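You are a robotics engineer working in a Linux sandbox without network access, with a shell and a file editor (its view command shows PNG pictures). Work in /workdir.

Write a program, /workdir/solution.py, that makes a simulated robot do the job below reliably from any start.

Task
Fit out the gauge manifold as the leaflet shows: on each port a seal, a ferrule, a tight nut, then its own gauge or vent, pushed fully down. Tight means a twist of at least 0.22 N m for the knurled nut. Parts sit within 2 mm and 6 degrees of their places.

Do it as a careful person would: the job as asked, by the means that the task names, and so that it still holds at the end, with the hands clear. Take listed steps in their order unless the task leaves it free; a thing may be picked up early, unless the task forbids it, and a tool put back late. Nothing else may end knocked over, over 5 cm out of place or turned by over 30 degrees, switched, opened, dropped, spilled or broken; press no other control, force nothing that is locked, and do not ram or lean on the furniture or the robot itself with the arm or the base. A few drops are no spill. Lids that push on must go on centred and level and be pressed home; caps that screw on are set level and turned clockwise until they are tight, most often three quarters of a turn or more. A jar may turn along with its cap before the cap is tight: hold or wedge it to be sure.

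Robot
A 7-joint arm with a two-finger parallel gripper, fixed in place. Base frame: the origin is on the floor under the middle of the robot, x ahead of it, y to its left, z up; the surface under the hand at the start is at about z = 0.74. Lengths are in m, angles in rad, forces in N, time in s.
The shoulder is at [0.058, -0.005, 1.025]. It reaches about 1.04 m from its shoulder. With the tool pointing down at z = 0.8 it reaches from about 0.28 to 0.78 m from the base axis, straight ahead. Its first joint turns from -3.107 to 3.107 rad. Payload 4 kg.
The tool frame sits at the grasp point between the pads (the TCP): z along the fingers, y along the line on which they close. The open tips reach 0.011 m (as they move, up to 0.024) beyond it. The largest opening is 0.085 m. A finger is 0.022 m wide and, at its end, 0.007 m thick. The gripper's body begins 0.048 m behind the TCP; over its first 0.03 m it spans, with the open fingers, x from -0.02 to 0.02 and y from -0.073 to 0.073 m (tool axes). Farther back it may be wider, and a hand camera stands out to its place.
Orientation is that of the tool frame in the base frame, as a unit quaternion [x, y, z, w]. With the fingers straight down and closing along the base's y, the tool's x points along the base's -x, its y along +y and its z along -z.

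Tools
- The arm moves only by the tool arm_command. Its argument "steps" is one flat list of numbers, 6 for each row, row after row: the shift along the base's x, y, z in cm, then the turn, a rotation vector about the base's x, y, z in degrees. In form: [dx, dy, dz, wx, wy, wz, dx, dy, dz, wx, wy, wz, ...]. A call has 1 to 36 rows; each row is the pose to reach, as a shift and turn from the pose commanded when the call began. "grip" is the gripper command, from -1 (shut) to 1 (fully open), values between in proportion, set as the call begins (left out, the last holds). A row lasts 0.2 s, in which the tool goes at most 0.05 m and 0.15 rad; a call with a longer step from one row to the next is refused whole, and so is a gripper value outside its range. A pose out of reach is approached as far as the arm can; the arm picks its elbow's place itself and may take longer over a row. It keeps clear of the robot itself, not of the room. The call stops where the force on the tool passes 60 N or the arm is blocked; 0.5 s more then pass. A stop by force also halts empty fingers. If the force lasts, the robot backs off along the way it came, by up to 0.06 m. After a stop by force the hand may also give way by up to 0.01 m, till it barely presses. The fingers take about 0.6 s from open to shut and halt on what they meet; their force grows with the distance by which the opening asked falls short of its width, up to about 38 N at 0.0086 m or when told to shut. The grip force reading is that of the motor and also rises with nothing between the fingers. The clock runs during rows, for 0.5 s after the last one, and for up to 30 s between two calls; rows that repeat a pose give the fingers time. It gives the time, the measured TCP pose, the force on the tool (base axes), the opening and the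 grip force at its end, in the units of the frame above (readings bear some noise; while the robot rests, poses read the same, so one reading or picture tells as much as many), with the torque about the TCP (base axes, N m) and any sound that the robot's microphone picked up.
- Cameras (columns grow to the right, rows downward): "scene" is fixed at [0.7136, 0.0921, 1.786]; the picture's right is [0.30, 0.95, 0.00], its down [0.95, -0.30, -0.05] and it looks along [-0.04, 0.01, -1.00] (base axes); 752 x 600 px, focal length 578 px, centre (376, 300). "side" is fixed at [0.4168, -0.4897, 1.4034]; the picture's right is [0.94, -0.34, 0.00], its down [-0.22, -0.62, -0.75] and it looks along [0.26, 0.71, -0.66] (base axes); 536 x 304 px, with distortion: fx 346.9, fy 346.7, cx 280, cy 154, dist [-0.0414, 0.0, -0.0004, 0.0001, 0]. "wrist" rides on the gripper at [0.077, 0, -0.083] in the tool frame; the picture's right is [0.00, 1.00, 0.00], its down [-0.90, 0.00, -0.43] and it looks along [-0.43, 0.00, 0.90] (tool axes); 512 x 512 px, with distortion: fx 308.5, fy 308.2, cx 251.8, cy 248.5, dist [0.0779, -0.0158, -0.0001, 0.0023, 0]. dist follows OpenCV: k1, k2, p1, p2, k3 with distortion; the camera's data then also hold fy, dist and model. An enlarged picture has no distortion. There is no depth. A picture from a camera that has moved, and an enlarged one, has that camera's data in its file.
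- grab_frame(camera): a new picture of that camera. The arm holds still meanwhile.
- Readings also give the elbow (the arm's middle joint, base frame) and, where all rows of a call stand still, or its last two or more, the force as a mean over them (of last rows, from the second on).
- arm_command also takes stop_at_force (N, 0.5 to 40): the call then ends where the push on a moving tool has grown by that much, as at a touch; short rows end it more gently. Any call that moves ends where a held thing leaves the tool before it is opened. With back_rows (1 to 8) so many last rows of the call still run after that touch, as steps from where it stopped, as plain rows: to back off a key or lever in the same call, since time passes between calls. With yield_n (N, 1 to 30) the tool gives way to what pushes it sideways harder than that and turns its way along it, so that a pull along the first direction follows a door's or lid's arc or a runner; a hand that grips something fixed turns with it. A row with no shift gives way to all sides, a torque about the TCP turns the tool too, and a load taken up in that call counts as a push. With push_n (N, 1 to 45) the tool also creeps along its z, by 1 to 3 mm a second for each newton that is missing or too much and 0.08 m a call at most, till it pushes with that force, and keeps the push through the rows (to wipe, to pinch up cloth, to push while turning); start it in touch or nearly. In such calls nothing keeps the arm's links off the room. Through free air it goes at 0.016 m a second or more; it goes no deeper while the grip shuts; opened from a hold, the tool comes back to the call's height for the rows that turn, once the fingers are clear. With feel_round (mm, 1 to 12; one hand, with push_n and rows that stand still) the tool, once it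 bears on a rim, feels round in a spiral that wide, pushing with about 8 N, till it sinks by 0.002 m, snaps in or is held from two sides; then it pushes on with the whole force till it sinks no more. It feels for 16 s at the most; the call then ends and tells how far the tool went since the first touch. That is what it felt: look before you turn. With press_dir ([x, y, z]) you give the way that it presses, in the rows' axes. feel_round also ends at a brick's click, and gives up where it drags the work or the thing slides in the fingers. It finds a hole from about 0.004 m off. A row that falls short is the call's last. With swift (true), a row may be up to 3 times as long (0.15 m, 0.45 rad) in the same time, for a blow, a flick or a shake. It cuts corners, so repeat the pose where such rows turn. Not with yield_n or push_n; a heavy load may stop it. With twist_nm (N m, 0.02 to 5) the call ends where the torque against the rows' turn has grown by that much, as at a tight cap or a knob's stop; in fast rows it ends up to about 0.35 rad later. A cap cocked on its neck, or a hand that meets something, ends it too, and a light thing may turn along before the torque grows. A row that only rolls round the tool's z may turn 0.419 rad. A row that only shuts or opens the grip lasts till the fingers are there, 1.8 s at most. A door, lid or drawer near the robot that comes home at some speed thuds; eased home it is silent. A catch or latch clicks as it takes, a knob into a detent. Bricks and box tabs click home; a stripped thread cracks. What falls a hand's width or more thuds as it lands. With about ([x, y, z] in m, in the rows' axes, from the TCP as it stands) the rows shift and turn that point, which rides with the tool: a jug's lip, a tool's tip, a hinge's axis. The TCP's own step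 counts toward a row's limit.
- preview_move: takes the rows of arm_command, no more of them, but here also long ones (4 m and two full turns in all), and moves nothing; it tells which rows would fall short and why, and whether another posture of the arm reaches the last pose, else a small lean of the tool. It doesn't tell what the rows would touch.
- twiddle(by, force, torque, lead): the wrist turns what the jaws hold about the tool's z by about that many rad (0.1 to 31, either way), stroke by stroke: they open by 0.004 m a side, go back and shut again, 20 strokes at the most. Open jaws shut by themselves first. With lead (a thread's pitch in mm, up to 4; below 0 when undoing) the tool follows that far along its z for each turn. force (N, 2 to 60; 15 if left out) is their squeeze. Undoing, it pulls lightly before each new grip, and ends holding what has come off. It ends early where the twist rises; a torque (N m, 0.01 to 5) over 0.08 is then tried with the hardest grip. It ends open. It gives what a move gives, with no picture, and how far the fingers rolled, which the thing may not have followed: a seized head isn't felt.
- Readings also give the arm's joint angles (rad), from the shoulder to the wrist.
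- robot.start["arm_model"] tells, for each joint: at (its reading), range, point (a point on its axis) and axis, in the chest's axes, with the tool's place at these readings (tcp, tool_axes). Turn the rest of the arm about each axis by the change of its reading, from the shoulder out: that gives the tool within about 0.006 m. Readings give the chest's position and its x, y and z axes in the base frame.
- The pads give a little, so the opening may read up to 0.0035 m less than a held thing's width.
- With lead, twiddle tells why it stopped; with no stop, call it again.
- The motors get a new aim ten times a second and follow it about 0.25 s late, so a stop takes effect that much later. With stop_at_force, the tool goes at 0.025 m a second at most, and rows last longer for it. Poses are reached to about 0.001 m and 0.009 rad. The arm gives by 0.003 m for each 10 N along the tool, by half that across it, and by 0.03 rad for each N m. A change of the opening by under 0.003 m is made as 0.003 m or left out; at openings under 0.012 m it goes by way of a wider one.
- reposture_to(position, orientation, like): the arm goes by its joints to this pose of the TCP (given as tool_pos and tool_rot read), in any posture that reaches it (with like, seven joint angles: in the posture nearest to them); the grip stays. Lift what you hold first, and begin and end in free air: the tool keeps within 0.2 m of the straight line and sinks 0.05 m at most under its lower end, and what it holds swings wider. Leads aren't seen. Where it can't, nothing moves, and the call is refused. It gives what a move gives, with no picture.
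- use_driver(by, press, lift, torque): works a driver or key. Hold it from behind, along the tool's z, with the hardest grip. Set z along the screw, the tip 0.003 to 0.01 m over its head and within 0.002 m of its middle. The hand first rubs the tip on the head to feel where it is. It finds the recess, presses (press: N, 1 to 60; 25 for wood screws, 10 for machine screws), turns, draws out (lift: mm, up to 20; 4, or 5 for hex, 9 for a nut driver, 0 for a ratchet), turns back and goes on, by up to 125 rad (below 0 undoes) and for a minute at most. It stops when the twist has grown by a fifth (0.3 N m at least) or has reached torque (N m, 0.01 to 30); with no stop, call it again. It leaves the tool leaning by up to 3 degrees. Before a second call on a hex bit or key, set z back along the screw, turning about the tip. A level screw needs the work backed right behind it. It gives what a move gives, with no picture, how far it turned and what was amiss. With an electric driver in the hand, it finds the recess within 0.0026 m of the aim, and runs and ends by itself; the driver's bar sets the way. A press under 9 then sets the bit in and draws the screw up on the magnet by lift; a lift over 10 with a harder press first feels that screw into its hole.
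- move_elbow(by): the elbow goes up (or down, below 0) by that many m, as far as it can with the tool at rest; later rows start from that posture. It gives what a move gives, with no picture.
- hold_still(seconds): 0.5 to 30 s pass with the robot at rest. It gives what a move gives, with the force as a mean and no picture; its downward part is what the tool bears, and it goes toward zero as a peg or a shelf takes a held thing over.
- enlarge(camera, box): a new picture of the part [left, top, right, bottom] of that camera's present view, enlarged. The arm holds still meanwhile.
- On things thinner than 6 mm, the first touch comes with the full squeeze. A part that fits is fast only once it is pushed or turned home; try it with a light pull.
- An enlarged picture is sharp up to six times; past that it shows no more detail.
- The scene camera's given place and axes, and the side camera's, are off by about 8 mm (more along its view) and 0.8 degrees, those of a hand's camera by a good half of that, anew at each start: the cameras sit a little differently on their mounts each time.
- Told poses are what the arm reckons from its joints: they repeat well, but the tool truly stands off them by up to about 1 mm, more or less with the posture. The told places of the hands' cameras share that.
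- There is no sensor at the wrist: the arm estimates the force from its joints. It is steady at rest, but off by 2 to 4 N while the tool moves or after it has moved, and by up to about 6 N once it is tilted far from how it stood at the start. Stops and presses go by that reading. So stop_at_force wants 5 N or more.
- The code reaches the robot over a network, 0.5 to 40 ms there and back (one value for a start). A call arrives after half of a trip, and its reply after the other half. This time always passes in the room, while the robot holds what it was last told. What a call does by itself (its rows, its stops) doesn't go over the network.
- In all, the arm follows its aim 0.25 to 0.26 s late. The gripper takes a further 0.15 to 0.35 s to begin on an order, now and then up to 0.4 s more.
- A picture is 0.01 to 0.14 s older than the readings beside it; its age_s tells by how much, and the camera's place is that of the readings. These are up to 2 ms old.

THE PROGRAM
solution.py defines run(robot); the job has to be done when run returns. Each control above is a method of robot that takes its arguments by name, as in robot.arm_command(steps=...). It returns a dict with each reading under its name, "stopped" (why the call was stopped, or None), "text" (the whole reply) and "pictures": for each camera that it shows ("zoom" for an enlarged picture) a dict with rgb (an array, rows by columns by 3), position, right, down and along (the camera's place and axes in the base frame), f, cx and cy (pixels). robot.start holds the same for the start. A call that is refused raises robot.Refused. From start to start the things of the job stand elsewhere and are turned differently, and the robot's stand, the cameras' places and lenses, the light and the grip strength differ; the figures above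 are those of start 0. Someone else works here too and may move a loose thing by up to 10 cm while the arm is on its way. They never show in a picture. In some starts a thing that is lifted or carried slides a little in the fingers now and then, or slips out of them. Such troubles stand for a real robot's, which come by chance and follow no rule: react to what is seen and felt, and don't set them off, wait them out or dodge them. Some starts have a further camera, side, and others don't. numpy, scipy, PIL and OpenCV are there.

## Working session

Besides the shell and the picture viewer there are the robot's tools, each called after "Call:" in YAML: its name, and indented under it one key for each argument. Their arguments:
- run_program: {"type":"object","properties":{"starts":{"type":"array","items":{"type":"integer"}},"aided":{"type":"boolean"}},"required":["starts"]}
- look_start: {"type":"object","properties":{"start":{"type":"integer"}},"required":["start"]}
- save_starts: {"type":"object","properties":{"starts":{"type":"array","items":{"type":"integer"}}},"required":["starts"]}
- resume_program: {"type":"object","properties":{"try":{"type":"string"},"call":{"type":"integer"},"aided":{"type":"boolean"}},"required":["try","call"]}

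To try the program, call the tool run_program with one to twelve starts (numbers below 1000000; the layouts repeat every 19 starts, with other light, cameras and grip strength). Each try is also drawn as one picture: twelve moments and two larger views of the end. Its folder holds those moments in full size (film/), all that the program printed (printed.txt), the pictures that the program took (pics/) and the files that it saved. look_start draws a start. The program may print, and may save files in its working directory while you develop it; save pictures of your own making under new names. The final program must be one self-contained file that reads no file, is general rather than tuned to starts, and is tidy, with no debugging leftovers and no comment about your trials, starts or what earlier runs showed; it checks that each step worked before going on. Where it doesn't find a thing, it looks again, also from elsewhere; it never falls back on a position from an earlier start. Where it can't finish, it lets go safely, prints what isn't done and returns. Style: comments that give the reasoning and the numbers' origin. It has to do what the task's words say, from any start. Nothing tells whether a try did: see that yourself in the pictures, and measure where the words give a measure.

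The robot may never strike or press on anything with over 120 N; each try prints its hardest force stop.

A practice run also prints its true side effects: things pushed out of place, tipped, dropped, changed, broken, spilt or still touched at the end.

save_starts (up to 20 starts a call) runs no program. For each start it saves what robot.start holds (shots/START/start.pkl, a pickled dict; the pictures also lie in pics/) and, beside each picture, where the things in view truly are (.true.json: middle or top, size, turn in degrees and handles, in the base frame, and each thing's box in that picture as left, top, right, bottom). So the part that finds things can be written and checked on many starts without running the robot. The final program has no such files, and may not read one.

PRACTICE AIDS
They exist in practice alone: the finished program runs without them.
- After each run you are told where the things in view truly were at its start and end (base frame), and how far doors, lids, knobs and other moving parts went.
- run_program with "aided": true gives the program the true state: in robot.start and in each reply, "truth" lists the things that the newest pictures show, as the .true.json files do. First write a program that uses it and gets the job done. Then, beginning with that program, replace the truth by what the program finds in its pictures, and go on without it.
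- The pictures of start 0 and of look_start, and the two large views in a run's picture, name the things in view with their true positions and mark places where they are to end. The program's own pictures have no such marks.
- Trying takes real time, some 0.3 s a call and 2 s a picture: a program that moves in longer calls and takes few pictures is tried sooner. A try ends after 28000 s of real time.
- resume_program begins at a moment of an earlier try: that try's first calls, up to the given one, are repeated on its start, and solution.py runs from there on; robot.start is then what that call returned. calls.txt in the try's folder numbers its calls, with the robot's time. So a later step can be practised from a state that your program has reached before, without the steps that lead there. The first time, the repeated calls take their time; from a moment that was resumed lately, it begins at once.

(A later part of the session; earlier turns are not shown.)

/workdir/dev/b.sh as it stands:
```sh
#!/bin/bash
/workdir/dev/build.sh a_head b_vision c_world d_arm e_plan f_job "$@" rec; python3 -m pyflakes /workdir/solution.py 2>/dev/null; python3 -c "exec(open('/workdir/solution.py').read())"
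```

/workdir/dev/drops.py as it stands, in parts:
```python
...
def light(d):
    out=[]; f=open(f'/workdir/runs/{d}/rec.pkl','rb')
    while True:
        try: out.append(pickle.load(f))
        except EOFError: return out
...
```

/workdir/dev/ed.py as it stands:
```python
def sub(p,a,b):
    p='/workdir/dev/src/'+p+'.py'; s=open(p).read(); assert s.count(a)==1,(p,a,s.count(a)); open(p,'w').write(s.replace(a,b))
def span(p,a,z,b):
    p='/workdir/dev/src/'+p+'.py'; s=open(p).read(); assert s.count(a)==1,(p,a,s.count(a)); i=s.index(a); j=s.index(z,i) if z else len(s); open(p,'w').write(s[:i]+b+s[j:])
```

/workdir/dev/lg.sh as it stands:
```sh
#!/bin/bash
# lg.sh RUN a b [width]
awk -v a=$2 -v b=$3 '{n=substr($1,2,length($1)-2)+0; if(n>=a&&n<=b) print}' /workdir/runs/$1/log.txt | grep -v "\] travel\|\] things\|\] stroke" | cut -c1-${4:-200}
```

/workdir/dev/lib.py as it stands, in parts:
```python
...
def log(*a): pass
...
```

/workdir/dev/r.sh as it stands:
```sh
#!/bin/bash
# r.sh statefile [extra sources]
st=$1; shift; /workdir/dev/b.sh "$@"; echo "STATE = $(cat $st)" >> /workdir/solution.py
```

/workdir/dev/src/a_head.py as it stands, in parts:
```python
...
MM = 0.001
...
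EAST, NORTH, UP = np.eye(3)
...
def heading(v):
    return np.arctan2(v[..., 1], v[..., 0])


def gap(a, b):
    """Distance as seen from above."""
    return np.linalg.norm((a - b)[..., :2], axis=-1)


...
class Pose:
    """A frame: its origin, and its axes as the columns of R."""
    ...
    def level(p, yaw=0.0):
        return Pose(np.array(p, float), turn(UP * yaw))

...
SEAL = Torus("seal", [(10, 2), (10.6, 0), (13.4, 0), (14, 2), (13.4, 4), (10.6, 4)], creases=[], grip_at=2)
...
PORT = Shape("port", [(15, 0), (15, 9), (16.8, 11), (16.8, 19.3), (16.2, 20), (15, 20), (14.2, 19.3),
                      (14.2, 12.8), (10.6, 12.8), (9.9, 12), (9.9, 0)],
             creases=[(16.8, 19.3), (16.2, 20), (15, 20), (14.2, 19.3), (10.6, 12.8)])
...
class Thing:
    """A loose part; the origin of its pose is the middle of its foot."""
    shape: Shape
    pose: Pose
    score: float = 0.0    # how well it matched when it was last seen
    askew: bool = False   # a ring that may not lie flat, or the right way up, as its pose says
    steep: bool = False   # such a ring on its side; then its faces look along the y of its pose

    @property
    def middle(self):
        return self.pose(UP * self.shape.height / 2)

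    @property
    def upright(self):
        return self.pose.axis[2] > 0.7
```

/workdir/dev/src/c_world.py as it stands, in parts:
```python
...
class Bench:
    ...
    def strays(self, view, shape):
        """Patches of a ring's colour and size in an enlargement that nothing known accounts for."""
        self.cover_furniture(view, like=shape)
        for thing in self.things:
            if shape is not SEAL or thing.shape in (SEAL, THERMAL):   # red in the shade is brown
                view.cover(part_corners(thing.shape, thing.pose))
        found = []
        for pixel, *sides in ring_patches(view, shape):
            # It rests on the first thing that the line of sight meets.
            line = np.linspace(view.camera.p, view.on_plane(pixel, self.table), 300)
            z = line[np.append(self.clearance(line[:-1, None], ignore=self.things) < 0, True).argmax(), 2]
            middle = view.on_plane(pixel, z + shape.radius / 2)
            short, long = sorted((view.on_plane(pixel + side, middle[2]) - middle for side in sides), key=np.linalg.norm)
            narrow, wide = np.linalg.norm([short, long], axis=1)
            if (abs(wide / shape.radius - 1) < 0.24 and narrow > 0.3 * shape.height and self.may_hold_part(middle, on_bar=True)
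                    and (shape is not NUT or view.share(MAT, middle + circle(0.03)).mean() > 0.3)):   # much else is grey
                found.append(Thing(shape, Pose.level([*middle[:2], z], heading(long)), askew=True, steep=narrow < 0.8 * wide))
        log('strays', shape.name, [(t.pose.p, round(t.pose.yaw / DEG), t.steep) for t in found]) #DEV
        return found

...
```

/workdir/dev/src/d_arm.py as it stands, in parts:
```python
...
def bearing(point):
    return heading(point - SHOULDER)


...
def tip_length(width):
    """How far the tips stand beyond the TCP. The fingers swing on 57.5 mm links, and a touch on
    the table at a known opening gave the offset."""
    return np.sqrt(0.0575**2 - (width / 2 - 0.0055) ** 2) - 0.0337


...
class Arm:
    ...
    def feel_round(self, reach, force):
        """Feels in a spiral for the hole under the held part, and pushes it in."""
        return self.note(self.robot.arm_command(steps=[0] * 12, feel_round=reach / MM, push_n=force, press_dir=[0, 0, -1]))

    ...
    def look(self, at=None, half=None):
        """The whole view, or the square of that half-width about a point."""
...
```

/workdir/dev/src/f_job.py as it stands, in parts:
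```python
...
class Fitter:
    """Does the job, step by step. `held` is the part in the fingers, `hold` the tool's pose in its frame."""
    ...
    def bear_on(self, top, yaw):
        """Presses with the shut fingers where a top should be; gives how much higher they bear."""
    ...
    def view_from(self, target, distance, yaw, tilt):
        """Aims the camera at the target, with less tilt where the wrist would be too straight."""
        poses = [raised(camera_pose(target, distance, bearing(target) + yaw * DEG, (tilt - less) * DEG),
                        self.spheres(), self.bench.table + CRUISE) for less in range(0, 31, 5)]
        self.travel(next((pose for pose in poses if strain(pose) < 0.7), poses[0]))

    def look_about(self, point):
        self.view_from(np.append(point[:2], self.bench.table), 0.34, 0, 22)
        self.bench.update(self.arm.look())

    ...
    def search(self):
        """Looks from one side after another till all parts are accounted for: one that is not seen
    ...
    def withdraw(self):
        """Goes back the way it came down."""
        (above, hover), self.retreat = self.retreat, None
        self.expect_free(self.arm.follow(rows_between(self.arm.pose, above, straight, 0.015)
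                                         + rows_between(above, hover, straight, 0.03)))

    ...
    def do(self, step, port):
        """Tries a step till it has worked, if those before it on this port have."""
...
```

Call:
resume_program:
  try: "039_start72"
  call: 121
  aided: true

```text
start 72: the program ran to its end; ended at 375 s after 100 calls; force stops 0; side effects: none; picture: runs/043_start72/film.png
truly, at the start (base frame, m): rubber seal middle [0.727, -0.2, 0.757], turned -99.0 degrees; brass ferrule middle [0.55, -0.07, 0.745], turned -33.0 degrees; thermal gauge middle [0.64, 0.527, 0.794], turned -82.0 degrees; rubber seal middle [0.736, -0.141, 0.757], turned -99.0 degrees; brass ferrule middle [0.563, 0.079, 0.745], turned -140.0 degrees; thermocouple gauge middle [0.576, 0.234, 0.793], turned -18.0 degrees; rubber seal middle [0.668, -0.191, 0.757], turned -99.0 degrees; brass ferrule middle [0.766, 0.221, 0.745], turned 42.0 degrees; cold cathode gauge middle [0.755, 0.302, 0.795], turned -104.0 degrees; rubber seal middle [0.677, -0.132, 0.757], turned -99.0 degrees; brass ferrule middle [0.483, 0.323, 0.745], turned -24.0 degrees; vent fitting middle [0.495, 0.424, 0.786], turned 6.0 degrees; knurled nut middle [0.461, -0.043, 0.749], turned 99.0 degrees; knurled nut middle [0.633, 0.099, 0.749], turned -66.0 degrees; knurled nut middle [0.553, -0.154, 0.749], turned 163.0 degrees; knurled nut middle [0.566, 0.001, 0.749], turned -30.0 degrees
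truly, at the end (base frame, m): rubber seal middle [0.685, 0.149, 0.811], turned -88.0 degrees; brass ferrule middle [0.55, -0.07, 0.745], turned -33.0 degrees; thermal gauge middle [0.64, 0.527, 0.794], turned -82.0 degrees; rubber seal middle [0.685, -0.01, 0.811], turned -100.0 degrees; brass ferrule middle [0.563, 0.079, 0.745], turned -140.0 degrees; thermocouple gauge middle [0.576, 0.234, 0.793], turned -18.0 degrees; rubber seal middle [0.685, 0.07, 0.811], turned -98.0 degrees; brass ferrule middle [0.766, 0.221, 0.745], turned 42.0 degrees; cold cathode gauge middle [0.755, 0.302, 0.795], turned -104.0 degrees; rubber seal middle [0.685, 0.23, 0.811], turned 70.0 degrees; brass ferrule middle [0.483, 0.323, 0.745], turned -24.0 degrees; vent fitting middle [0.495, 0.424, 0.786], turned 6.0 degrees; knurled nut middle [0.461, -0.043, 0.749], turned 99.0 degrees; knurled nut middle [0.566, 0.33, 0.749], turned -33.0 degrees; knurled nut middle [0.553, -0.154, 0.749], turned 163.0 degrees; knurled nut middle [0.566, 0.001, 0.749], turned -30.0 degrees
Not done on port 1 from the end cap: ferrule, nut, tightening, vent fitting
Not done on port 2 from the end cap: ferrule, nut, tightening, cold cathode gauge
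Not done on port 3 from the end cap: ferrule, nut, tightening, thermocouple gauge
Not done on port 4 from the end cap: ferrule, nut, tightening, thermal gauge
calls 99 wall 218
```

```bash
cd /workdir; dev/lg.sh 043_start72 0 330 200 | grep -v "strays seal \[\]" | head -50
```

```text
[0] ===== seal 0
[0] ===== seal 1
[0] ===== seal 2
[0] ===== seal 3
[2] seal 0 0
[2] inspect seal None
[36] strays seal [(array([0.6521, 0.1348, 0.74  ]), -103, np.True_)]
[50] strays seal [(array([0.6555, 0.1317, 0.74  ]), -116, np.True_)]
[50] search [] [('seal', array([0.6555, 0.1317, 0.742 ]))]
[52] strays seal [(array([0.6533, 0.131 , 0.74  ]), -96, np.True_)]
[52] righting seal [0.6533 0.131  0.74  ] steep True flip False rise 2 [-0.007  0.     0.   ] tilt 10 0 seat [0.5655 0.3297 0.741 ] 7.391
[52] righting seal [0.6533 0.131  0.74  ] steep True flip False rise 2 [-0.007  0.     0.   ] tilt 10 0 seat [0.5656 0.4097 0.741 ] 7.391
[52] righting seal [0.6533 0.131  0.74  ] steep True flip False rise 4 [-0.007  0.     0.   ] tilt 10 0 seat [0.5655 0.3297 0.741 ] 8.391
[52] righting seal [0.6533 0.131  0.74  ] steep True flip False rise 4 [-0.007  0.     0.   ] tilt 10 0 seat [0.5656 0.4097 0.741 ] 8.391
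[52] righting seal [0.6533 0.131  0.74  ] steep True flip False rise 6 [-0.007  0.     0.   ] tilt 10 0 seat [0.5655 0.3297 0.741 ] 9.391
[52] righting seal [0.6533 0.131  0.74  ] steep True flip False rise 6 [-0.007  0.     0.   ] tilt 10 0 seat [0.5656 0.4097 0.741 ] 9.391
[52] righting seal [0.6533 0.131  0.74  ] steep True flip False rise 8 [-0.007  0.     0.   ] tilt 10 0 seat [0.5655 0.3297 0.741 ] 10.39
[52] righting seal [0.6533 0.131  0.74  ] steep True flip False rise 8 [-0.007  0.     0.   ] tilt 10 0 seat [0.5656 0.4097 0.741 ] 10.39
[52] righting seal [0.6533 0.131  0.74  ] steep True flip False rise 10 [-0.007  0.     0.   ] tilt 10 0 seat [0.5655 0.3297 0.741 ] 11.39
[52] righting seal [0.6533 0.131  0.74  ] steep True flip False rise 10 [-0.007  0.     0.   ] tilt 10 0 seat [0.5656 0.4097 0.741 ] 11.39
[52] righting seal [0.6533 0.131  0.74  ] steep True flip False rise 12 [-0.007  0.     0.   ] tilt 10 0 seat [0.5655 0.3297 0.741 ] 12.39
[52] righting seal [0.6533 0.131  0.74  ] steep True flip False rise 12 [-0.007  0.     0.   ] tilt 10 0 seat [0.5656 0.4097 0.741 ] 12.39
[52] set aside nut [0.6306 0.0978 0.749 ] [0.5655 0.3297 0.74  ] False
[52] plan nut [0.6306 0.0978 0.749 ] tilt 10 higher 0 room 5.521 15.65 cost 1.28
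[54] plan nut [0.6328 0.0987 0.749 ] tilt 10 higher 0 room 3.089 15.65 cost 2.023
[56] measure nut [0.6334 0.099  0.74  ] [0.5625 0.3281 0.    ] 2.563 
[56] polarity 2.563 0.994
[57] descend [-0.2805 -0.2089  0.012 ] [0.8 1.4 0.1] 
[58] grip 0.0409 34.7 [0.7 1.  0.4]
[61] hold nut w 0.0409 [0.57 0.18 0.16] 2.484 | [ 1.35  0.19 -0.59] pitch -1.328 2.508 tilt 10.26 TRUE [-0.1  0.1  0.4] tilt 0
[63] descend [0.0943 0.2722 0.9614] [-0.9  1.6  0.8] 
[68] strays seal [(array([0.6535, 0.1315, 0.74  ]), -102, np.True_)]
[68] righting seal [0.6535 0.1315 0.74  ] steep True flip False rise 0 [-0.007  0.     0.   ] tilt 0 0 seat [0.5656 0.4097 0.741 ] 6.603
[68] righting seal [0.6535 0.1315 0.74  ] steep True flip False rise 0 [-0.007  0.     0.   ] tilt 0 0 seat [0.5055 0.3698 0.741 ] 6.603
[68] righting seal [0.6535 0.1315 0.74  ] steep True flip False rise 2 [-0.007  0.     0.   ] tilt 10 0 seat [0.5656 0.4097 0.741 ] 7.061
[68] righting seal [0.6535 0.1315 0.74  ] steep True flip False rise 2 [-0.007  0.     0.   ] tilt 10 0 seat [0.5055 0.3698 0.741 ] 7.061
[68] righting seal [0.6535 0.1315 0.74  ] steep True flip False rise 4 [-0.007  0.     0.   ] tilt 10 0 seat [0.5656 0.4097 0.741 ] 8.061
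[68] righting seal [0.6535 0.1315 0.74  ] steep True flip False rise 4 [-0.007  0.     0.   ] tilt 10 0 seat [0.5055 0.3698 0.741 ] 8.061
[68] righting seal [0.6535 0.1315 0.74  ] steep True flip False rise 6 [-0.007  0.     0.   ] tilt 10 0 seat [0.5656 0.4097 0.741 ] 9.061
[68] righting seal [0.6535 0.1315 0.74  ] steep True flip False rise 6 [-0.007  0.     0.   ] tilt 10 0 seat [0.5055 0.3698 0.741 ] 9.061
[68] righting seal [0.6535 0.1315 0.74  ] steep True flip False rise 8 [-0.007  0.     0.   ] tilt 10 0 seat [0.5656 0.4097 0.741 ] 10.06
[68] righting seal [0.6535 0.1315 0.74  ] steep True flip False rise 8 [-0.007  0.     0.   ] tilt 10 0 seat [0.5055 0.3698 0.741 ] 10.06
[68] righting seal [0.6535 0.1315 0.74  ] steep True flip False rise 10 [-0.007  0.     0.   ] tilt 10 0 seat [0.5656 0.4097 0.741 ] 11.06
[68] righting seal [0.6535 0.1315 0.74  ] steep True flip False rise 10 [-0.007  0.     0.   ] tilt 10 0 seat [0.5055 0.3698 0.741 ] 11.06
[71] descend [-0.2452  0.7252  3.5069] [-3.2  1.1  7.1] 
[72] pinch 0.0121 40.3 [-3.5  0.7 10.4]
[76] descend [0.6    0.     0.3069] [-0.3  2.3  1.6] 
[81] plan seal [0.5887 0.4177 0.742 ] tilt 0 higher 0 room 13.67 25.57 cost 0.04575
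[83] plan seal [0.589  0.4172 0.742 ] tilt 0 higher 0 room 13.4 25.57 cost 0.007372
[85] measure seal [0.5885 0.4171 0.74  ] [-0.5312 -0.1563  0.    ] 1.657 
```

```bash
cd /workdir; cat > dev/t28.py <<'E'
import sys,re; sys.path.insert(0,'dev')
from lib import *
from drops import light
for run in [r[5:] for a in sys.argv[1:] for r in sorted(glob.glob(f'runs/{a}*')) if os.path.exists(r+'/log.txt')]:
    L=[l for l in open(f'runs/{run}/log.txt') if 'travel' not in l]; R=None
    for i,l in enumerate(L):
        if '] pinch' in l or 'missed the fallen seal' in l:
            r=[x for x in L[:i] if 'righting' in x]
            if not r or 'righting seal' not in r[-1]: continue
            R=R or light(run); n=int(re.match(r'\[(\d+)',l)[1]); p=np.array(R[n-1][2].get('tool_pos') or R[n][2]['tool_pos'])
            def T(j):
                q=[o for _,_,o in R[:j+1] if o.get('tool_pos')][-1]['tool_pos']
                t=[t for t in R[min(j,len(R)-1)][2].get('truth') or [] if t['name']=='rubber seal']
                t=min(t,key=lambda t:np.linalg.norm(np.array(t['centre'])[:2]-q[:2]),default=None)
                return '-' if not t or np.linalg.norm(np.array(t['centre'])[:2]-q[:2])>0.07 else '%.0f/%d'%(t['centre'][2]*1000-740,min(t['tilt'],180-t['tilt']))
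            print(run,n,re.search(r'steep (\w+)',r[-1])[1],l.split()[1:3],[T(j) for j in (n-4,n-1,n,n+1,n+4,n+7,n+9)])
E
python3 dev/t28.py 03 04 | cut -c1-170
```

```text
036_start41 172 True ['TROUBLE', 'the'] ['-', '-', '-', '-', '-', '-', '-']
036_start41 250 True ['TROUBLE', 'the'] ['-', '54/0', '54/0', '54/0', '-', '71/0', '17/0']
036_start41 364 True ['TROUBLE', 'the'] ['-', '-', '-', '-', '-', '71/0', '17/0']
036_start41 406 True ['TROUBLE', 'the'] ['-', '-', '-', '-', '-', '71/0', '17/0']
036_start41 628 True ['TROUBLE', 'the'] ['-', '-', '-', '-', '-', '71/0', '17/0']
036_start41 814 True ['TROUBLE', 'the'] ['-', '-', '-', '-', '-', '71/0', '17/0']
036_start41 856 True ['TROUBLE', 'the'] ['-', '-', '-', '-', '-', '71/0', '17/0']
036_start41 972 True ['TROUBLE', 'the'] ['-', '-', '-', '-', '71/0', '17/0', '17/0']
036_start41 1490 True ['TROUBLE', 'the'] ['-', '-', '-', '-', '71/0', '17/0', '17/0']
036_start41 1564 True ['TROUBLE', 'the'] ['-', '-', '-', '-', '71/0', '17/0', '17/0']
036_start41 1604 True ['TROUBLE', 'the'] ['-', '-', '-', '-', '71/0', '17/0', '17/0']
036_start43 128 False ['pinch', '0.0127'] ['-', '-', '8/0', '126/0', '2/0', '2/0', '2/0']
036_start44 99 False ['pinch', '0.012'] ['8/0', '8/0', '8/3', '128/3', '5/3', '2/0', '2/0']
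036_start46 185 True ['TROUBLE', 'the'] ['71/0', '71/0', '71/0', '71/0', '65/76', '-', '-']
036_start46 227 True ['TROUBLE', 'the'] ['71/0', '71/0', '71/0', '71/0', '65/76', '-', '-']
036_start46 269 True ['TROUBLE', 'the'] ['-', '-', '-', '-', '65/76', '-', '-']
036_start46 349 True ['TROUBLE', 'the'] ['-', '-', '-', '-', '65/76', '-', '-']
036_start46 391 True ['TROUBLE', 'the'] ['65/76', '-', '-', '65/76', '65/76', '-', '-']
036_start46 577 True ['TROUBLE', 'the'] ['65/76', '-', '-', '65/76', '-', '-', '-']
036_start46 945 True ['TROUBLE', 'the'] ['-', '-', '-', '-', '-', '-', '-']
036_start46 1025 True ['TROUBLE', 'the'] ['-', '-', '-', '-', '-', '-', '-']
036_start46 1067 True ['TROUBLE', 'the'] ['-', '-', '-', '-', '-', '-', '-']
036_start46 1109 True ['TROUBLE', 'the'] ['-', '-', '-', '-', '-', '-', '-']
036_start46 1150 True ['pinch', '0.0021'] ['65/76', '65/76', '66/90', '134/90', '14/90', '13/90', '13/90']
036_start47 71 True ['pinch', '0.0025'] ['16/40', '15/40', '18/86', '134/90', '14/90', '13/90', '13/90']
036_start48 98 False ['pinch', '0.0127'] ['2/0', '0/9', '2/2', '127/2', '2/2', '2/0', '2/0']
036_start48 130 False ['pinch', '0.0127'] ['2/0', '2/0', '2/1', '127/1', '2/1', '2/0', '2/0']
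036_start48 159 False ['pinch', '0.0127'] ['2/0', '2/0', '2/0', '127/0', '2/0', '2/0', '2/0']
036_start49 132 False ['pinch', '0.0124'] ['7/24', '7/24', '7/25', '131/25', '27/25', '2/0', '-']
036_start50 132 False ['pinch', '0.002'] ['75/38', '75/38', '77/88', '137/90', '14/90', '13/90', '13/90']
036_start50 287 True ['pinch', '0.0256'] ['-', '-', '-', '-', '-', '-', '-']
036_start50 306 False ['pinch', '0.012'] ['8/0', '8/0', '8/3', '129/3', '7/3', '-', '-']
036_start56 207 False ['pinch', '0.0129'] ['8/0', '8/0', '8/0', '129/0', '-', '-', '-']
036_start56 289 True ['TROUBLE', 'the'] ['71/0', '71/0', '71/0', '71/0', '-', '71/0', '-']
036_start56 331 True ['TROUBLE', 'the'] ['-', '-', '-', '-', '71/0', '-', '-']
036_start56 371 True ['TROUBLE', 'the'] ['-', '-', '-', '-', '-', '71/0', '-']
036_start56 447 True ['TROUBLE', 'the'] ['-', '-', '-', '-', '71/0', '-', '-']
036_start56 589 True ['TROUBLE', 'the'] ['-', '-', '-', '-', '71/0', '-', '-']
036_start56 629 True ['TROUBLE', 'the'] ['-', '-', '-', '-', '71/0', '-', '-']
036_start56 839 True ['TROUBLE', 'the'] ['-', '-', '-', '-', '71/0', '-', '-']
036_start56 993 True ['pinch', '0.0109'] ['-', '-', '-', '-', '-', '-', '-']
036_start56 1040 True ['TROUBLE', 'the'] ['-', '-', '-', '-', '71/0', '-', '-']
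036_start59 69 False ['pinch', '0.0125'] ['8/0', '8/0', '8/0', '128/0', '2/0', '2/0', '2/0']
036_start59 132 True ['pinch', '0.0024'] ['16/44', '16/43', '17/20', '128/20', '6/16', '2/0', '2/0']
036_start59 160 False ['pinch', '0.0125'] ['2/0', '2/0', '2/0', '128/0', '2/0', '2/0', '2/0']
036_start59 229 False ['pinch', '0.012'] ['8/0', '8/0', '8/1', '128/1', '2/0', '2/0', '2/0']
036_start59 281 False ['pinch', '0.0128'] ['-', '-', '8/0', '127/0', '2/0', '2/0', '2/0']
038_start58 152 False ['pinch', '0.0127'] ['8/0', '8/0', '8/0', '125/0', '2/0', '2/0', '2/0']
038_start58 191 False ['pinch', '0.0123'] ['13/26', '13/26', '14/28', '131/28', '9/28', '2/0', '2/0']
038_start62 75 True ['pinch', '0.0024'] ['75/47', '75/47', '78/81', '135/89', '13/89', '-', '-']
038_start65 117 True ['pinch', '0.0025'] ['76/50', '76/50', '77/84', '135/89', '14/90', '13/90', '13/90']
038_start69 83 True ['pinch', '0.0084'] ['76/60', '76/60', '78/60', '139/55', '11/52', '130/49', '215/56']
038_start69 246 False ['pinch', '0.0103'] ['130/51', '2/0', '1/2', '2/0', '13/88', '13/90', '13/90']
038_start75 113 False ['TROUBLE', 'the'] ['8/0', '8/0', '8/0', '8/0', '-', '71/0', '71/0']
038_start75 140 False ['pinch', '0.0128'] ['8/0', '8/0', '8/0', '126/0', '2/0', '2/0', '2/0']
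039_start59 160 False ['pinch', '0.0125'] ['-', '-', '3/6', '128/6', '13/89', '13/90', '13/90']
039_start59 228 True ['pinch', '0.0019'] ['13/90', '13/90', '13/90', '138/90', '13/90', '13/90', '13/90']
039_start59 256 False ['pinch', '0.0125'] ['2/0', '2/0', '3/1', '127/1', '3/1', '2/0', '2/0']
039_start90 102 False ['pinch', '0.0132'] ['17/0', '17/0', '17/1', '135/1', '11/1', '2/0', '2/0']
039_start90 117 False ['pinch', '0.0128'] ['17/0', '17/0', '17/0', '135/0', '13/0', '2/0', '2/0']
039_start90 132 False ['pinch', '0.0132'] ['17/0', '17/0', '17/0', '135/0', '11/0', '2/0', '2/0']
043_start72 72 True ['pinch', '0.0121'] ['13/67', '13/67', '13/65', '136/65', '13/65', '-', '-']
```

```bash
cd /workdir; python3 - <<'E'
import sys; sys.path.insert(0,'dev')
from ed import *
sub('a_head',"# such a ring on its side; then its faces look along the y of its pose","# such a ring leans or stands; then the fingers are to close along its y")
sub('c_world',"""                found.append(Thing(shape, Pose.level([*middle[:2], z], heading(long)), askew=True, steep=narrow < 0.8 * wide))
""","""                # A pinch by its faces stands a ring up, but folds a seal that leans by more than 15 degrees.
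                yaw = heading(short if shape is SEAL and narrow > 0.35 * wide else long)
                log('patch', narrow / wide) #DEV
                found.append(Thing(shape, Pose.level([*middle[:2], z], yaw), askew=True, steep=narrow < 0.8 * wide))
""")
E
for r in 038_start62 038_start65 038_start69 036_start50; do echo $r $(ls runs/$r | grep state | head -6); grep -m1 -B3 "inspect seal \[0. 0. 6" runs/$r/log.txt | cut -c1-80; done
```

```text
038_start62 state_0035.txt state_0052.txt state_0104.txt state_0121.txt state_0138.txt state_0155.txt
[64] descend [ 0.0139 -0.0897  2.2   ] [1.4 0.3 4.7] 
[68] travel 0.125 err [ 0.1645 -0.3827 -0.5403] q [-0.06  0.7  -0.69  1.6   0.71
[69] seal 0.5417 0.2708
[69] inspect seal [0. 0. 6.]
038_start65 state_0043.txt state_0060.txt state_0077.txt state_0094.txt state_0146.txt state_0163.txt
[106] descend [0.0018 0.168  1.2   ] [1.1 1.2 3.7] 
[110] travel 0.125 err [-0.5515 -0.4342  0.0755] q [-0.55  0.62 -0.38  1.62  0.4
[111] seal 0.5208 0.25
[111] inspect seal [0. 0. 6.]
038_start69 state_0043.txt state_0060.txt state_0274.txt state_0295.txt state_0397.txt state_0414.txt
[72] descend [ 0.4956 -0.2679  1.5   ] [1.  0.  2.5] 
[76] travel 0.125 err [-0.1371 -0.0653  0.0464] q [-0.02  0.58 -0.61  1.78  0.63
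[77] seal 0.4792 0.1875
[77] inspect seal [0. 0. 6.]
036_start50 state_0047.txt state_0161.txt state_0249.txt state_0334.txt state_0586.txt state_0661.txt
[121] descend [-0.3722 -0.0976  0.3001] [0.6 1.  0.8] 
[125] travel 0.125 err [-0.2403  0.2968  0.3024] q [ 0.2   0.45 -0.08  1.88  0.0
[126] seal 0.6042 0.3958
[126] inspect seal [0. 0. 6.]
```

```bash
cd /workdir; cat > dev/src/x14.py <<'E'

def _work(self):
    port = min(p for p in range(4) if (SEAL, p) not in self.done)
    b = self.bench
    b.things = [t for t in b.things if t.shape is not SEAL]; b.fitted[port].append(SEAL)
    self.look_about(b.board.p); self.missing = 9
    self.do(SEAL, port)
Fitter.work = _work
E
dev/r.sh runs/038_start69/state_0060.txt x14
```

```text
(no output)
```

Call:
resume_program:
  try: "038_start69"
  call: 75
  aided: true

```text
start 69: the program ran to its end; ended at 191 s after 33 calls; force stops 0; side effects: none; picture: runs/044_start69/film.png
truly, at the start (base frame, m): rubber seal middle [0.729, -0.082, 0.757], turned -74.0 degrees; brass ferrule middle [0.543, 0.226, 0.745], turned -26.0 degrees; thermal gauge middle [0.398, 0.524, 0.76], turned -121.0 degrees; rubber seal middle [0.712, -0.024, 0.757], turned -74.0 degrees; brass ferrule middle [0.695, 0.172, 0.745], turned 153.0 degrees; thermocouple gauge middle [0.373, 0.459, 0.793], turned -63.0 degrees; rubber seal middle [0.671, -0.098, 0.757], turned -74.0 degrees; brass ferrule middle [0.667, 0.41, 0.745], turned 112.0 degrees; cold cathode gauge middle [0.476, 0.417, 0.765], turned -116.0 degrees; rubber seal middle [0.655, -0.04, 0.757], turned -74.0 degrees; brass ferrule middle [0.455, 0.185, 0.745], turned 35.0 degrees; vent fitting middle [0.344, 0.621, 0.754], turned -162.0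 degrees; knurled nut middle [0.517, 0.043, 0.749], turned -105.0 degrees; knurled nut middle [0.411, 0.349, 0.749], turned -148.0 degrees; knurled nut middle [0.651, 0.093, 0.749], turned -177.0 degrees; knurled nut middle [0.436, -0.048, 0.749], turned -61.0 degrees
truly, at the end (base frame, m): rubber seal middle [0.729, -0.082, 0.757], turned -74.0 degrees; brass ferrule middle [0.543, 0.226, 0.745], turned -26.0 degrees; thermal gauge middle [0.398, 0.524, 0.76], turned -121.0 degrees; rubber seal middle [0.634, 0.184, 0.746], turned 172.0 degrees; brass ferrule middle [0.695, 0.172, 0.745], turned 153.0 degrees; thermocouple gauge middle [0.373, 0.459, 0.793], turned -63.0 degrees; rubber seal middle [0.585, 0.22, 0.811], turned -75.0 degrees; brass ferrule middle [0.667, 0.41, 0.745], turned 112.0 degrees; cold cathode gauge middle [0.476, 0.417, 0.765], turned -116.0 degrees; rubber seal middle [0.585, 0.139, 0.811], turned -68.0 degrees; brass ferrule middle [0.455, 0.185, 0.745], turned 35.0 degrees; vent fitting middle [0.344, 0.621, 0.754], turned -162.0 degrees; knurled nut middle [0.517, 0.043, 0.749], turned -105.0 degrees; knurled nut middle [0.411, 0.349, 0.749], turned -148.0 degrees; knurled nut middle [0.651, 0.093, 0.749], turned -177.0 degrees; knurled nut middle [0.436, -0.048, 0.749], turned -61.0 degrees
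Not done on port 1 from the end cap: ferrule, nut, tightening, vent fitting
Not done on port 2 from the end cap: ferrule, nut, tightening, cold cathode gauge
Not done on port 3 from the end cap: seal, ferrule, nut, tightening, thermocouple gauge
Not done on port 4 from the end cap: seal, ferrule, nut, tightening, thermal gauge
calls 32 wall 66
```

```bash
cd /workdir; dev/lg.sh 044_start69 0 330 200 | grep -v "strays seal \[\]" | head -20; python3 dev/t28.py 044; dev/r.sh runs/038_start65/state_0094.txt x14
```

```text
[2] ===== seal 1
[4] seal 0.5 0.1875
[4] inspect seal [0. 0. 6.]
[6] patch 0.5608
[6] strays seal [(array([0.5832, 0.2237, 0.8153]), -67, np.True_)]
[6] righting seal [0.5832 0.2237 0.8153] steep True flip False rise 4 [0. 0. 0.] tilt 0 0 seat [0.4046 0.2594 0.741 ] 4.158
[6] righting seal [0.5832 0.2237 0.8153] steep True flip False rise 4 [0. 0. 0.] tilt 0 0 seat [0.4846 0.2793 0.741 ] 4.158
[6] righting seal [0.5832 0.2237 0.8153] steep True flip False rise 4 [0.007 0.    0.   ] tilt 0 0 seat [0.4046 0.2594 0.741 ] 5.159
[6] righting seal [0.5832 0.2237 0.8153] steep True flip False rise 4 [0.007 0.    0.   ] tilt 0 0 seat [0.4846 0.2793 0.741 ] 5.159
[6] righting seal [0.5832 0.2237 0.8153] steep True flip False rise 6 [0. 0. 0.] tilt 0 0 seat [0.4046 0.2594 0.741 ] 4.444
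[6] righting seal [0.5832 0.2237 0.8153] steep True flip False rise 6 [0. 0. 0.] tilt 0 0 seat [0.4846 0.2793 0.741 ] 4.444
[9] descend [ 0.6439 -0.1451 -0.3451] [ 0.6 -0.4  0.4] 
[11] TROUBLE the fingers missed the fallen seal
[12] off [ -4.0561   5.5549 -19.4451]
[12] STOP [ -4.0561   5.5549 -19.4451] 5 [-0.    0.94 -0.89  1.24  0.68  1.29  1.12] [ 0.4   0.76  0.    1.26 -0.03  1.14  1.59] [0.3, -0.8, -0.2] time_s: 159.3
tool_pos: [0.5791, 0.2293, 0.8836]
tool_rot: [0.549, 0.8
[14] plan seal [ 0.6715 -0.0993  0.757 ] tilt 0 higher 0 room 9.568 25.57 cost 0.2629
[16] plan seal [ 0.6715 -0.0993  0.757 ] tilt 0 higher 0 room 9.568 25.57 cost 0.1408
[18] measure seal [ 0.6702 -0.0997  0.755 ] [-1.2969 -0.3906  0.    ] 3.058 
044_start69 11 True ['TROUBLE', 'the'] ['76/60', '85/86', '6/20', '-', '17/0', '17/0', '17/1']
```

Call:
resume_program:
  try: "038_start65"
  call: 109
  aided: true

```text
start 65: the program ran to its end; ended at 334 s after 66 calls; force stops 0; side effects: none; picture: runs/045_start65/film.png
truly, at the start (base frame, m): rubber seal middle [0.303, -0.507, 0.757], turned -164.0 degrees; brass ferrule middle [0.618, -0.319, 0.745], turned 78.0 degrees; thermal gauge middle [0.44, -0.12, 0.794], turned -170.0 degrees; rubber seal middle [0.361, -0.491, 0.757], turned -164.0 degrees; brass ferrule middle [0.603, 0.015, 0.745], turned 28.0 degrees; thermocouple gauge middle [0.726, -0.164, 0.793], turned -10.0 degrees; rubber seal middle [0.287, -0.45, 0.757], turned -164.0 degrees; brass ferrule middle [0.695, -0.282, 0.745], turned -15.0 degrees; cold cathode gauge middle [0.701, 0.109, 0.795], turned 66.0 degrees; rubber seal middle [0.345, -0.433, 0.757], turned -164.0 degrees; brass ferrule middle [0.863, 0.033, 0.745], turned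 115.0 degrees; vent fitting middle [0.645, 0.05, 0.786], turned -56.0 degrees; knurled nut middle [0.515, -0.049, 0.749], turned -58.0 degrees; knurled nut middle [0.516, -0.438, 0.749], turned 34.0 degrees; knurled nut middle [0.248, -0.284, 0.749], turned 166.0 degrees; knurled nut middle [0.512, -0.237, 0.749], turned -92.0 degrees
truly, at the end (base frame, m): rubber seal middle [0.647, -0.18, 0.811], turned -66.0 degrees; brass ferrule middle [0.618, -0.319, 0.745], turned 78.0 degrees; thermal gauge middle [0.44, -0.12, 0.794], turned -170.0 degrees; rubber seal middle [0.534, -0.294, 0.811], turned -140.0 degrees; brass ferrule middle [0.603, 0.015, 0.745], turned 28.0 degrees; thermocouple gauge middle [0.726, -0.164, 0.793], turned -10.0 degrees; rubber seal middle [0.591, -0.236, 0.811], turned -130.0 degrees; brass ferrule middle [0.695, -0.282, 0.745], turned -15.0 degrees; cold cathode gauge middle [0.701, 0.109, 0.795], turned 66.0 degrees; rubber seal middle [0.478, -0.35, 0.811], turned -152.0 degrees; brass ferrule middle [0.863, 0.033, 0.745], turned 115.0 degrees; vent fitting middle [0.645, 0.05, 0.786], turned -56.0 degrees; knurled nut middle [0.515, -0.049, 0.749], turned -58.0 degrees; knurled nut middle [0.516, -0.438, 0.749], turned 34.0 degrees; knurled nut middle [0.248, -0.284, 0.749], turned 166.0 degrees; knurled nut middle [0.512, -0.237, 0.749], turned -92.0 degrees
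Not done on port 1 from the end cap: ferrule, nut, tightening, vent fitting
Not done on port 2 from the end cap: ferrule, nut, tightening, cold cathode gauge
Not done on port 3 from the end cap: ferrule, nut, tightening, thermocouple gauge
Not done on port 4 from the end cap: ferrule, nut, tightening, thermal gauge
calls 65 wall 161
```

```bash
cd /workdir; dev/lg.sh 045_start65 0 330 200 | grep -v "strays seal \[\]" | head -20; python3 dev/t28.py 045
```

```text
[2] ===== seal 3
[4] seal 0.5417 0.25
[4] inspect seal [0. 0. 6.]
[6] patch 0.6771
[6] strays seal [(array([ 0.6491, -0.1768,  0.8159]), -125, np.True_)]
[6] righting seal [ 0.6491 -0.1768  0.8159] steep True flip False rise 2 [0. 0. 0.] tilt 0 0 seat [ 0.3502 -0.3078  0.7411] 3.703
[6] righting seal [ 0.6491 -0.1768  0.8159] steep True flip False rise 2 [0. 0. 0.] tilt 0 0 seat [ 0.2938 -0.3645  0.7411] 3.703
[6] righting seal [ 0.6491 -0.1768  0.8159] steep True flip False rise 2 [0.007 0.    0.   ] tilt 0 0 seat [ 0.3502 -0.3078  0.7411] 4.703
[6] righting seal [ 0.6491 -0.1768  0.8159] steep True flip False rise 2 [0.007 0.    0.   ] tilt 0 0 seat [ 0.2938 -0.3645  0.7411] 4.703
[6] righting seal [ 0.6491 -0.1768  0.8159] steep True flip False rise 4 [0. 0. 0.] tilt 0 0 seat [ 0.3502 -0.3078  0.7411] 3.868
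[6] righting seal [ 0.6491 -0.1768  0.8159] steep True flip False rise 4 [0. 0. 0.] tilt 0 0 seat [ 0.2938 -0.3645  0.7411] 3.868
[6] righting seal [ 0.6491 -0.1768  0.8159] steep True flip False rise 4 [0.007 0.    0.   ] tilt 0 0 seat [ 0.3502 -0.3078  0.7411] 4.868
[6] righting seal [ 0.6491 -0.1768  0.8159] steep True flip False rise 4 [0.007 0.    0.   ] tilt 0 0 seat [ 0.2938 -0.3645  0.7411] 4.868
[6] righting seal [ 0.6491 -0.1768  0.8159] steep True flip False rise 6 [0. 0. 0.] tilt 0 0 seat [ 0.3502 -0.3078  0.7411] 4.2
[6] righting seal [ 0.6491 -0.1768  0.8159] steep True flip False rise 6 [0. 0. 0.] tilt 0 0 seat [ 0.2938 -0.3645  0.7411] 4.2
[9] descend [-0.1113  0.1384  0.4363] [ 0.2 -0.6  0.7] 
[11] TROUBLE the fingers missed the fallen seal
[16] seal 0.5417 0.2292
[16] inspect seal [0. 0. 6.]
[18] patch 0.7019
045_start65 11 True ['TROUBLE', 'the'] ['76/50', '76/50', '76/50', '76/50', '76/50', '76/50', '76/50']
045_start65 23 True ['TROUBLE', 'the'] ['76/50', '76/50', '76/50', '76/50', '76/50', '76/50', '76/50']
045_start65 35 True ['TROUBLE', 'the'] ['76/50', '76/50', '76/50', '76/50', '76/50', '76/50', '76/50']
045_start65 47 True ['TROUBLE', 'the'] ['76/50', '76/50', '76/50', '76/50', '76/50', '76/50', '76/50']
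045_start65 59 True ['TROUBLE', 'the'] ['76/50', '70/2', '71/0', '71/0', '71/0', '71/0', '71/0']
```

```bash
cd /workdir; python3 - <<'E'
import sys; sys.path.insert(0,'dev')
from ed import *
sub('a_head',"# such a ring leans or stands; then the fingers are to close along its y","# such a ring on its side; then its faces look along the y of its pose")
span('c_world',"                # A pinch by its faces stands a ring up","        log('strays'","""                found.append(Thing(shape, Pose.level([*middle[:2], z], heading(long)), askew=True, steep=narrow < 0.8 * wide))
""")
E
cat > dev/src/x15.py <<'E'

def _work(self):
    port = min(p for p in range(4) if (SEAL, p) not in self.done)
    top = self.bench.ports[port] + UP * PORT.height
    def T(): return [(t['centre'], t['tilt'], t['yaw']) for t in REC.last['truth'] if t['name'] == 'rubber seal' and gap(np.array(t['centre']), top) < 0.05]
    for k in range(3):
        h = self.bear_on(top, bearing(top)); print('press', h * 1000, T())
        self.withdraw(); self.view_from(top, 0.19, 0, 20); self.arm.look(top, 0.04); print('after', T())
Fitter.work = _work
E
dev/r.sh runs/038_start69/state_0060.txt x15
```

```text
(no output)
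```

Call:
resume_program:
  try: "038_start69"
  call: 75
  aided: true

```text
start 69: the program ran to its end; ended at 158 s after 17 calls; force stops 0; side effects: none; picture: runs/046_start69/film.png
truly, at the start (base frame, m): rubber seal middle [0.729, -0.082, 0.757], turned -74.0 degrees; brass ferrule middle [0.543, 0.226, 0.745], turned -26.0 degrees; thermal gauge middle [0.398, 0.524, 0.76], turned -121.0 degrees; rubber seal middle [0.712, -0.024, 0.757], turned -74.0 degrees; brass ferrule middle [0.695, 0.172, 0.745], turned 153.0 degrees; thermocouple gauge middle [0.373, 0.459, 0.793], turned -63.0 degrees; rubber seal middle [0.671, -0.098, 0.757], turned -74.0 degrees; brass ferrule middle [0.667, 0.41, 0.745], turned 112.0 degrees; cold cathode gauge middle [0.476, 0.417, 0.765], turned -116.0 degrees; rubber seal middle [0.655, -0.04, 0.757], turned -74.0 degrees; brass ferrule middle [0.455, 0.185, 0.745], turned 35.0 degrees; vent fitting middle [0.344, 0.621, 0.754], turned -162.0 degrees; knurled nut middle [0.517, 0.043, 0.749], turned -105.0 degrees; knurled nut middle [0.411, 0.349, 0.749], turned -148.0 degrees; knurled nut middle [0.651, 0.093, 0.749], turned -177.0 degrees; knurled nut middle [0.436, -0.048, 0.749], turned -61.0 degrees
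truly, at the end (base frame, m): rubber seal middle [0.729, -0.082, 0.757], turned -74.0 degrees; brass ferrule middle [0.543, 0.226, 0.745], turned -26.0 degrees; thermal gauge middle [0.398, 0.524, 0.76], turned -121.0 degrees; rubber seal middle [0.584, 0.223, 0.814], turned 119.0 degrees; brass ferrule middle [0.695, 0.172, 0.745], turned 153.0 degrees; thermocouple gauge middle [0.373, 0.459, 0.793], turned -63.0 degrees; brass ferrule middle [0.667, 0.41, 0.745], turned 112.0 degrees; cold cathode gauge middle [0.476, 0.417, 0.765], turned -116.0 degrees; rubber seal middle [0.585, 0.139, 0.811], turned -68.0 degrees; brass ferrule middle [0.455, 0.185, 0.745], turned 35.0 degrees; vent fitting middle [0.344, 0.621, 0.754], turned -162.0 degrees; knurled nut middle [0.517, 0.043, 0.749], turned -105.0 degrees; knurled nut middle [0.411, 0.349, 0.749], turned -148.0 degrees; knurled nut middle [0.651, 0.093, 0.749], turned -177.0 degrees; knurled nut middle [0.436, -0.048, 0.749], turned -61.0 degrees; leaflet middle [0.841, 0.347, 0.873], turned -91.0 degrees
press 0.3460693393183556 [([0.584, 0.223, 0.814], 147, 120.0)]
after [([0.584, 0.223, 0.814], 147, 119.0)]
press -0.05393066068160035 [([0.584, 0.223, 0.814], 148, 119.0)]
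after [([0.584, 0.223, 0.814], 147, 119.0)]
press 0.4460693393183446 [([0.584, 0.223, 0.814], 148, 119.0)]
after [([0.584, 0.223, 0.814], 147, 119.0)]
Not done on port 1 from the end cap: ferrule, nut, tightening, vent fitting
Not done on port 2 from the end cap: seal, ferrule, nut, tightening, cold cathode gauge
Not done on port 3 from the end cap: seal, ferrule, nut, tightening, thermocouple gauge
Not done on port 4 from the end cap: seal, ferrule, nut, tightening, thermal gauge
calls 16 wall 29
```

```bash
cd /workdir; dev/r.sh runs/038_start65/state_0094.txt x15
```

```text
(no output)
```

Call:
resume_program:
  try: "038_start65"
  call: 109
  aided: true

```text
start 65: the program ran to its end; ended at 207 s after 17 calls; force stops 0; side effects: none; picture: runs/047_start65/film.png
truly, at the start (base frame, m): rubber seal middle [0.303, -0.507, 0.757], turned -164.0 degrees; brass ferrule middle [0.618, -0.319, 0.745], turned 78.0 degrees; thermal gauge middle [0.44, -0.12, 0.794], turned -170.0 degrees; rubber seal middle [0.361, -0.491, 0.757], turned -164.0 degrees; brass ferrule middle [0.603, 0.015, 0.745], turned 28.0 degrees; thermocouple gauge middle [0.726, -0.164, 0.793], turned -10.0 degrees; rubber seal middle [0.287, -0.45, 0.757], turned -164.0 degrees; brass ferrule middle [0.695, -0.282, 0.745], turned -15.0 degrees; cold cathode gauge middle [0.701, 0.109, 0.795], turned 66.0 degrees; rubber seal middle [0.345, -0.433, 0.757], turned -164.0 degrees; brass ferrule middle [0.863, 0.033, 0.745], turned 115.0 degrees; vent fitting middle [0.645, 0.05, 0.786], turned -56.0 degrees; knurled nut middle [0.515, -0.049, 0.749], turned -58.0 degrees; knurled nut middle [0.516, -0.438, 0.749], turned 34.0 degrees; knurled nut middle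 [0.248, -0.284, 0.749], turned 166.0 degrees; knurled nut middle [0.512, -0.237, 0.749], turned -92.0 degrees
truly, at the end (base frame, m): rubber seal middle [0.647, -0.18, 0.811], turned -111.0 degrees; brass ferrule middle [0.618, -0.319, 0.745], turned 78.0 degrees; thermal gauge middle [0.44, -0.12, 0.794], turned -170.0 degrees; rubber seal middle [0.534, -0.294, 0.811], turned -140.0 degrees; brass ferrule middle [0.603, 0.015, 0.745], turned 28.0 degrees; thermocouple gauge middle [0.726, -0.164, 0.793], turned -10.0 degrees; rubber seal middle [0.591, -0.236, 0.811], turned -130.0 degrees; brass ferrule middle [0.695, -0.282, 0.745], turned -15.0 degrees; cold cathode gauge middle [0.701, 0.109, 0.795], turned 66.0 degrees; rubber seal middle [0.478, -0.35, 0.811], turned -152.0 degrees; brass ferrule middle [0.863, 0.033, 0.745], turned 115.0 degrees; vent fitting middle [0.645, 0.05, 0.786], turned -56.0 degrees; knurled nut middle [0.515, -0.049, 0.749], turned -58.0 degrees; knurled nut middle [0.516, -0.438, 0.749], turned 34.0 degrees; knurled nut middle [0.248, -0.284, 0.749], turned 166.0 degrees; knurled nut middle [0.512, -0.237, 0.749], turned -92.0 degrees
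press -2.6247747920359332 [([0.649, -0.179, 0.814], 23, -112.0)]
after [([0.647, -0.18, 0.811], 0, -111.0)]
press -4.124774792035879 [([0.647, -0.18, 0.81], 0, -112.0)]
after [([0.647, -0.18, 0.811], 0, -112.0)]
press -4.924774792035902 [([0.647, -0.18, 0.81], 0, -112.0)]
after [([0.647, -0.18, 0.811], 0, -111.0)]
Not done on port 1 from the end cap: ferrule, nut, tightening, vent fitting
Not done on port 2 from the end cap: ferrule, nut, tightening, cold cathode gauge
Not done on port 3 from the end cap: ferrule, nut, tightening, thermocouple gauge
Not done on port 4 from the end cap: seal, ferrule, nut, tightening, thermal gauge
calls 16 wall 30
```

```bash
cd /workdir; cat > dev/src/x15.py <<'E'

def _work(self):
    port = min(p for p in range(4) if (SEAL, p) not in self.done)
    top = self.bench.ports[port] + UP * PORT.height
    def T(): return [(t['centre'], t['tilt'], t['yaw']) for t in REC.last['truth'] if t['name'] == 'rubber seal' and gap(np.array(t['centre']), top) < 0.05]
    for k in range(2):
        h = self.bear_on(top, bearing(top) + k * 1.57); print('press', h * 1000, T())
        if h > -2 * MM:
            self.arm.feel_round(2 * MM, 15); print('felt', (self.arm.pose.p - top - UP * tip_length(0)) * 1000, T(), self.arm.reply['stopped'])
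        self.withdraw(); self.view_from(top, 0.19, 0, 20); self.arm.look(top, 0.04); print('after', T())
Fitter.work = _work
E
dev/r.sh runs/038_start69/state_0060.txt x15
```

```text
(no output)
```

Call:
resume_program:
  try: "038_start69"
  call: 75
  aided: true

```text
start 69: the program ran to its end; ended at 152 s after 12 calls; force stops 0; side effects: none; picture: runs/048_start69/film.png
truly, at the start (base frame, m): rubber seal middle [0.729, -0.082, 0.757], turned -74.0 degrees; brass ferrule middle [0.543, 0.226, 0.745], turned -26.0 degrees; thermal gauge middle [0.398, 0.524, 0.76], turned -121.0 degrees; rubber seal middle [0.712, -0.024, 0.757], turned -74.0 degrees; brass ferrule middle [0.695, 0.172, 0.745], turned 153.0 degrees; thermocouple gauge middle [0.373, 0.459, 0.793], turned -63.0 degrees; rubber seal middle [0.671, -0.098, 0.757], turned -74.0 degrees; brass ferrule middle [0.667, 0.41, 0.745], turned 112.0 degrees; cold cathode gauge middle [0.476, 0.417, 0.765], turned -116.0 degrees; rubber seal middle [0.655, -0.04, 0.757], turned -74.0 degrees; brass ferrule middle [0.455, 0.185, 0.745], turned 35.0 degrees; vent fitting middle [0.344, 0.621, 0.754], turned -162.0 degrees; knurled nut middle [0.517, 0.043, 0.749], turned -105.0 degrees; knurled nut middle [0.411, 0.349, 0.749], turned -148.0 degrees; knurled nut middle [0.651, 0.093, 0.749], turned -177.0 degrees; knurled nut middle [0.436, -0.048, 0.749], turned -61.0 degrees
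truly, at the end (base frame, m): rubber seal middle [0.729, -0.082, 0.757], turned -74.0 degrees; brass ferrule middle [0.543, 0.226, 0.745], turned -26.0 degrees; thermal gauge middle [0.398, 0.524, 0.76], turned -121.0 degrees; rubber seal middle [0.585, 0.22, 0.811], turned 118.0 degrees; brass ferrule middle [0.695, 0.172, 0.745], turned 153.0 degrees; thermocouple gauge middle [0.373, 0.459, 0.793], turned -63.0 degrees; brass ferrule middle [0.667, 0.41, 0.745], turned 112.0 degrees; cold cathode gauge middle [0.476, 0.417, 0.765], turned -116.0 degrees; rubber seal middle [0.585, 0.139, 0.811], turned -68.0 degrees; brass ferrule middle [0.455, 0.185, 0.745], turned 35.0 degrees; vent fitting middle [0.344, 0.621, 0.754], turned -162.0 degrees; knurled nut middle [0.517, 0.043, 0.749], turned -105.0 degrees; knurled nut middle [0.411, 0.349, 0.749], turned -148.0 degrees; knurled nut middle [0.651, 0.093, 0.749], turned -177.0 degrees; knurled nut middle [0.436, -0.048, 0.749], turned -61.0 degrees; leaflet middle [0.841, 0.347, 0.873], turned -91.0 degrees
press -3.853930660681626 [([0.585, 0.22, 0.81], 180, 120.0)]
after [([0.585, 0.22, 0.811], 180, 121.0)]
press -3.153930660681592 [([0.585, 0.22, 0.81], 179, 119.0)]
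after [([0.585, 0.22, 0.811], 180, 118.0)]
Not done on port 1 from the end cap: ferrule, nut, tightening, vent fitting
Not done on port 2 from the end cap: seal, ferrule, nut, tightening, cold cathode gauge
Not done on port 3 from the end cap: seal, ferrule, nut, tightening, thermocouple gauge
Not done on port 4 from the end cap: seal, ferrule, nut, tightening, thermal gauge
calls 11 wall 24
```

```bash
cd /workdir; dev/r.sh runs/038_start62/state_0052.txt x15
```

```text
(no output)
```

Call:
resume_program:
  try: "038_start62"
  call: 67
  aided: true

```text
start 62: the program ran to its end; ended at 121 s after 6 calls; force stops 1, the hardest at 228 N; side effects: vm seal0 on the floor; picture: runs/049_start62/film.png
truly, at the start (base frame, m): rubber seal middle [0.684, -0.02, 0.757], turned -67.0 degrees; brass ferrule middle [0.518, 0.404, 0.745], turned -134.0 degrees; thermal gauge middle [0.5, 0.313, 0.794], turned -74.0 degrees; rubber seal middle [0.661, 0.035, 0.757], turned -67.0 degrees; brass ferrule middle [0.674, 0.223, 0.745], turned -33.0 degrees; thermocouple gauge middle [0.731, 0.253, 0.793], turned -19.0 degrees; rubber seal middle [0.629, -0.044, 0.757], turned -67.0 degrees; brass ferrule middle [0.61, 0.686, 0.745], turned 123.0 degrees; cold cathode gauge middle [0.484, 0.513, 0.795], turned -116.0 degrees; rubber seal middle [0.605, 0.011, 0.757], turned -67.0 degrees; brass ferrule middle [0.755, 0.587, 0.745], turned -171.0 degrees; vent fitting middle [0.421, 0.324, 0.786], turned 111.0 degrees; knurled nut middle [0.686, 0.116, 0.749], turned -146.0 degrees; knurled nut middle [0.517, -0.073, 0.749], turned 29.0 degrees; knurled nut middle [0.477, 0.194, 0.749], turned -145.0 degrees; knurled nut middle [0.692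, -0.133, 0.749], turned 149.0 degrees
truly, at the end (base frame, m): brass ferrule middle [0.518, 0.404, 0.745], turned -134.0 degrees; thermal gauge middle [0.5, 0.313, 0.794], turned -74.0 degrees; rubber seal middle [0.661, 0.035, 0.757], turned -67.0 degrees; brass ferrule middle [0.674, 0.223, 0.745], turned -33.0 degrees; thermocouple gauge middle [0.731, 0.253, 0.793], turned -19.0 degrees; rubber seal middle [0.629, -0.044, 0.757], turned -67.0 degrees; brass ferrule middle [0.61, 0.686, 0.745], turned 123.0 degrees; cold cathode gauge middle [0.484, 0.513, 0.795], turned -116.0 degrees; rubber seal middle [0.635, 0.139, 0.811], turned -58.0 degrees; brass ferrule middle [0.755, 0.587, 0.745], turned -171.0 degrees; vent fitting middle [0.421, 0.324, 0.786], turned 111.0 degrees; knurled nut middle [0.686, 0.116, 0.749], turned -146.0 degrees; knurled nut middle [0.517, -0.073, 0.749], turned 29.0 degrees; knurled nut middle [0.477, 0.194, 0.749], turned -145.0 degrees; knurled nut middle [0.692, -0.133, 0.749], turned 149.0 degrees; leaflet middle [0.877, 0.263, 0.873], turned -90.0 degrees
press 0.4594319286043147 [([0.634, 0.223, 0.814], 33, -75.0)]
felt [-64.5054 -50.7235  18.7594] [] stopped in row 2: the force on the tool passed its limit at 228 N (the readings are from after the stop); the commanded pose is now the measured one
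Stopped: the arm fell short
Not done on port 1 from the end cap: ferrule, nut, tightening, vent fitting
Not done on port 2 from the end cap: seal, ferrule, nut, tightening, cold cathode gauge
Not done on port 3 from the end cap: seal, ferrule, nut, tightening, thermocouple gauge
Not done on port 4 from the end cap: seal, ferrule, nut, tightening, thermal gauge
calls 5 wall 14
```

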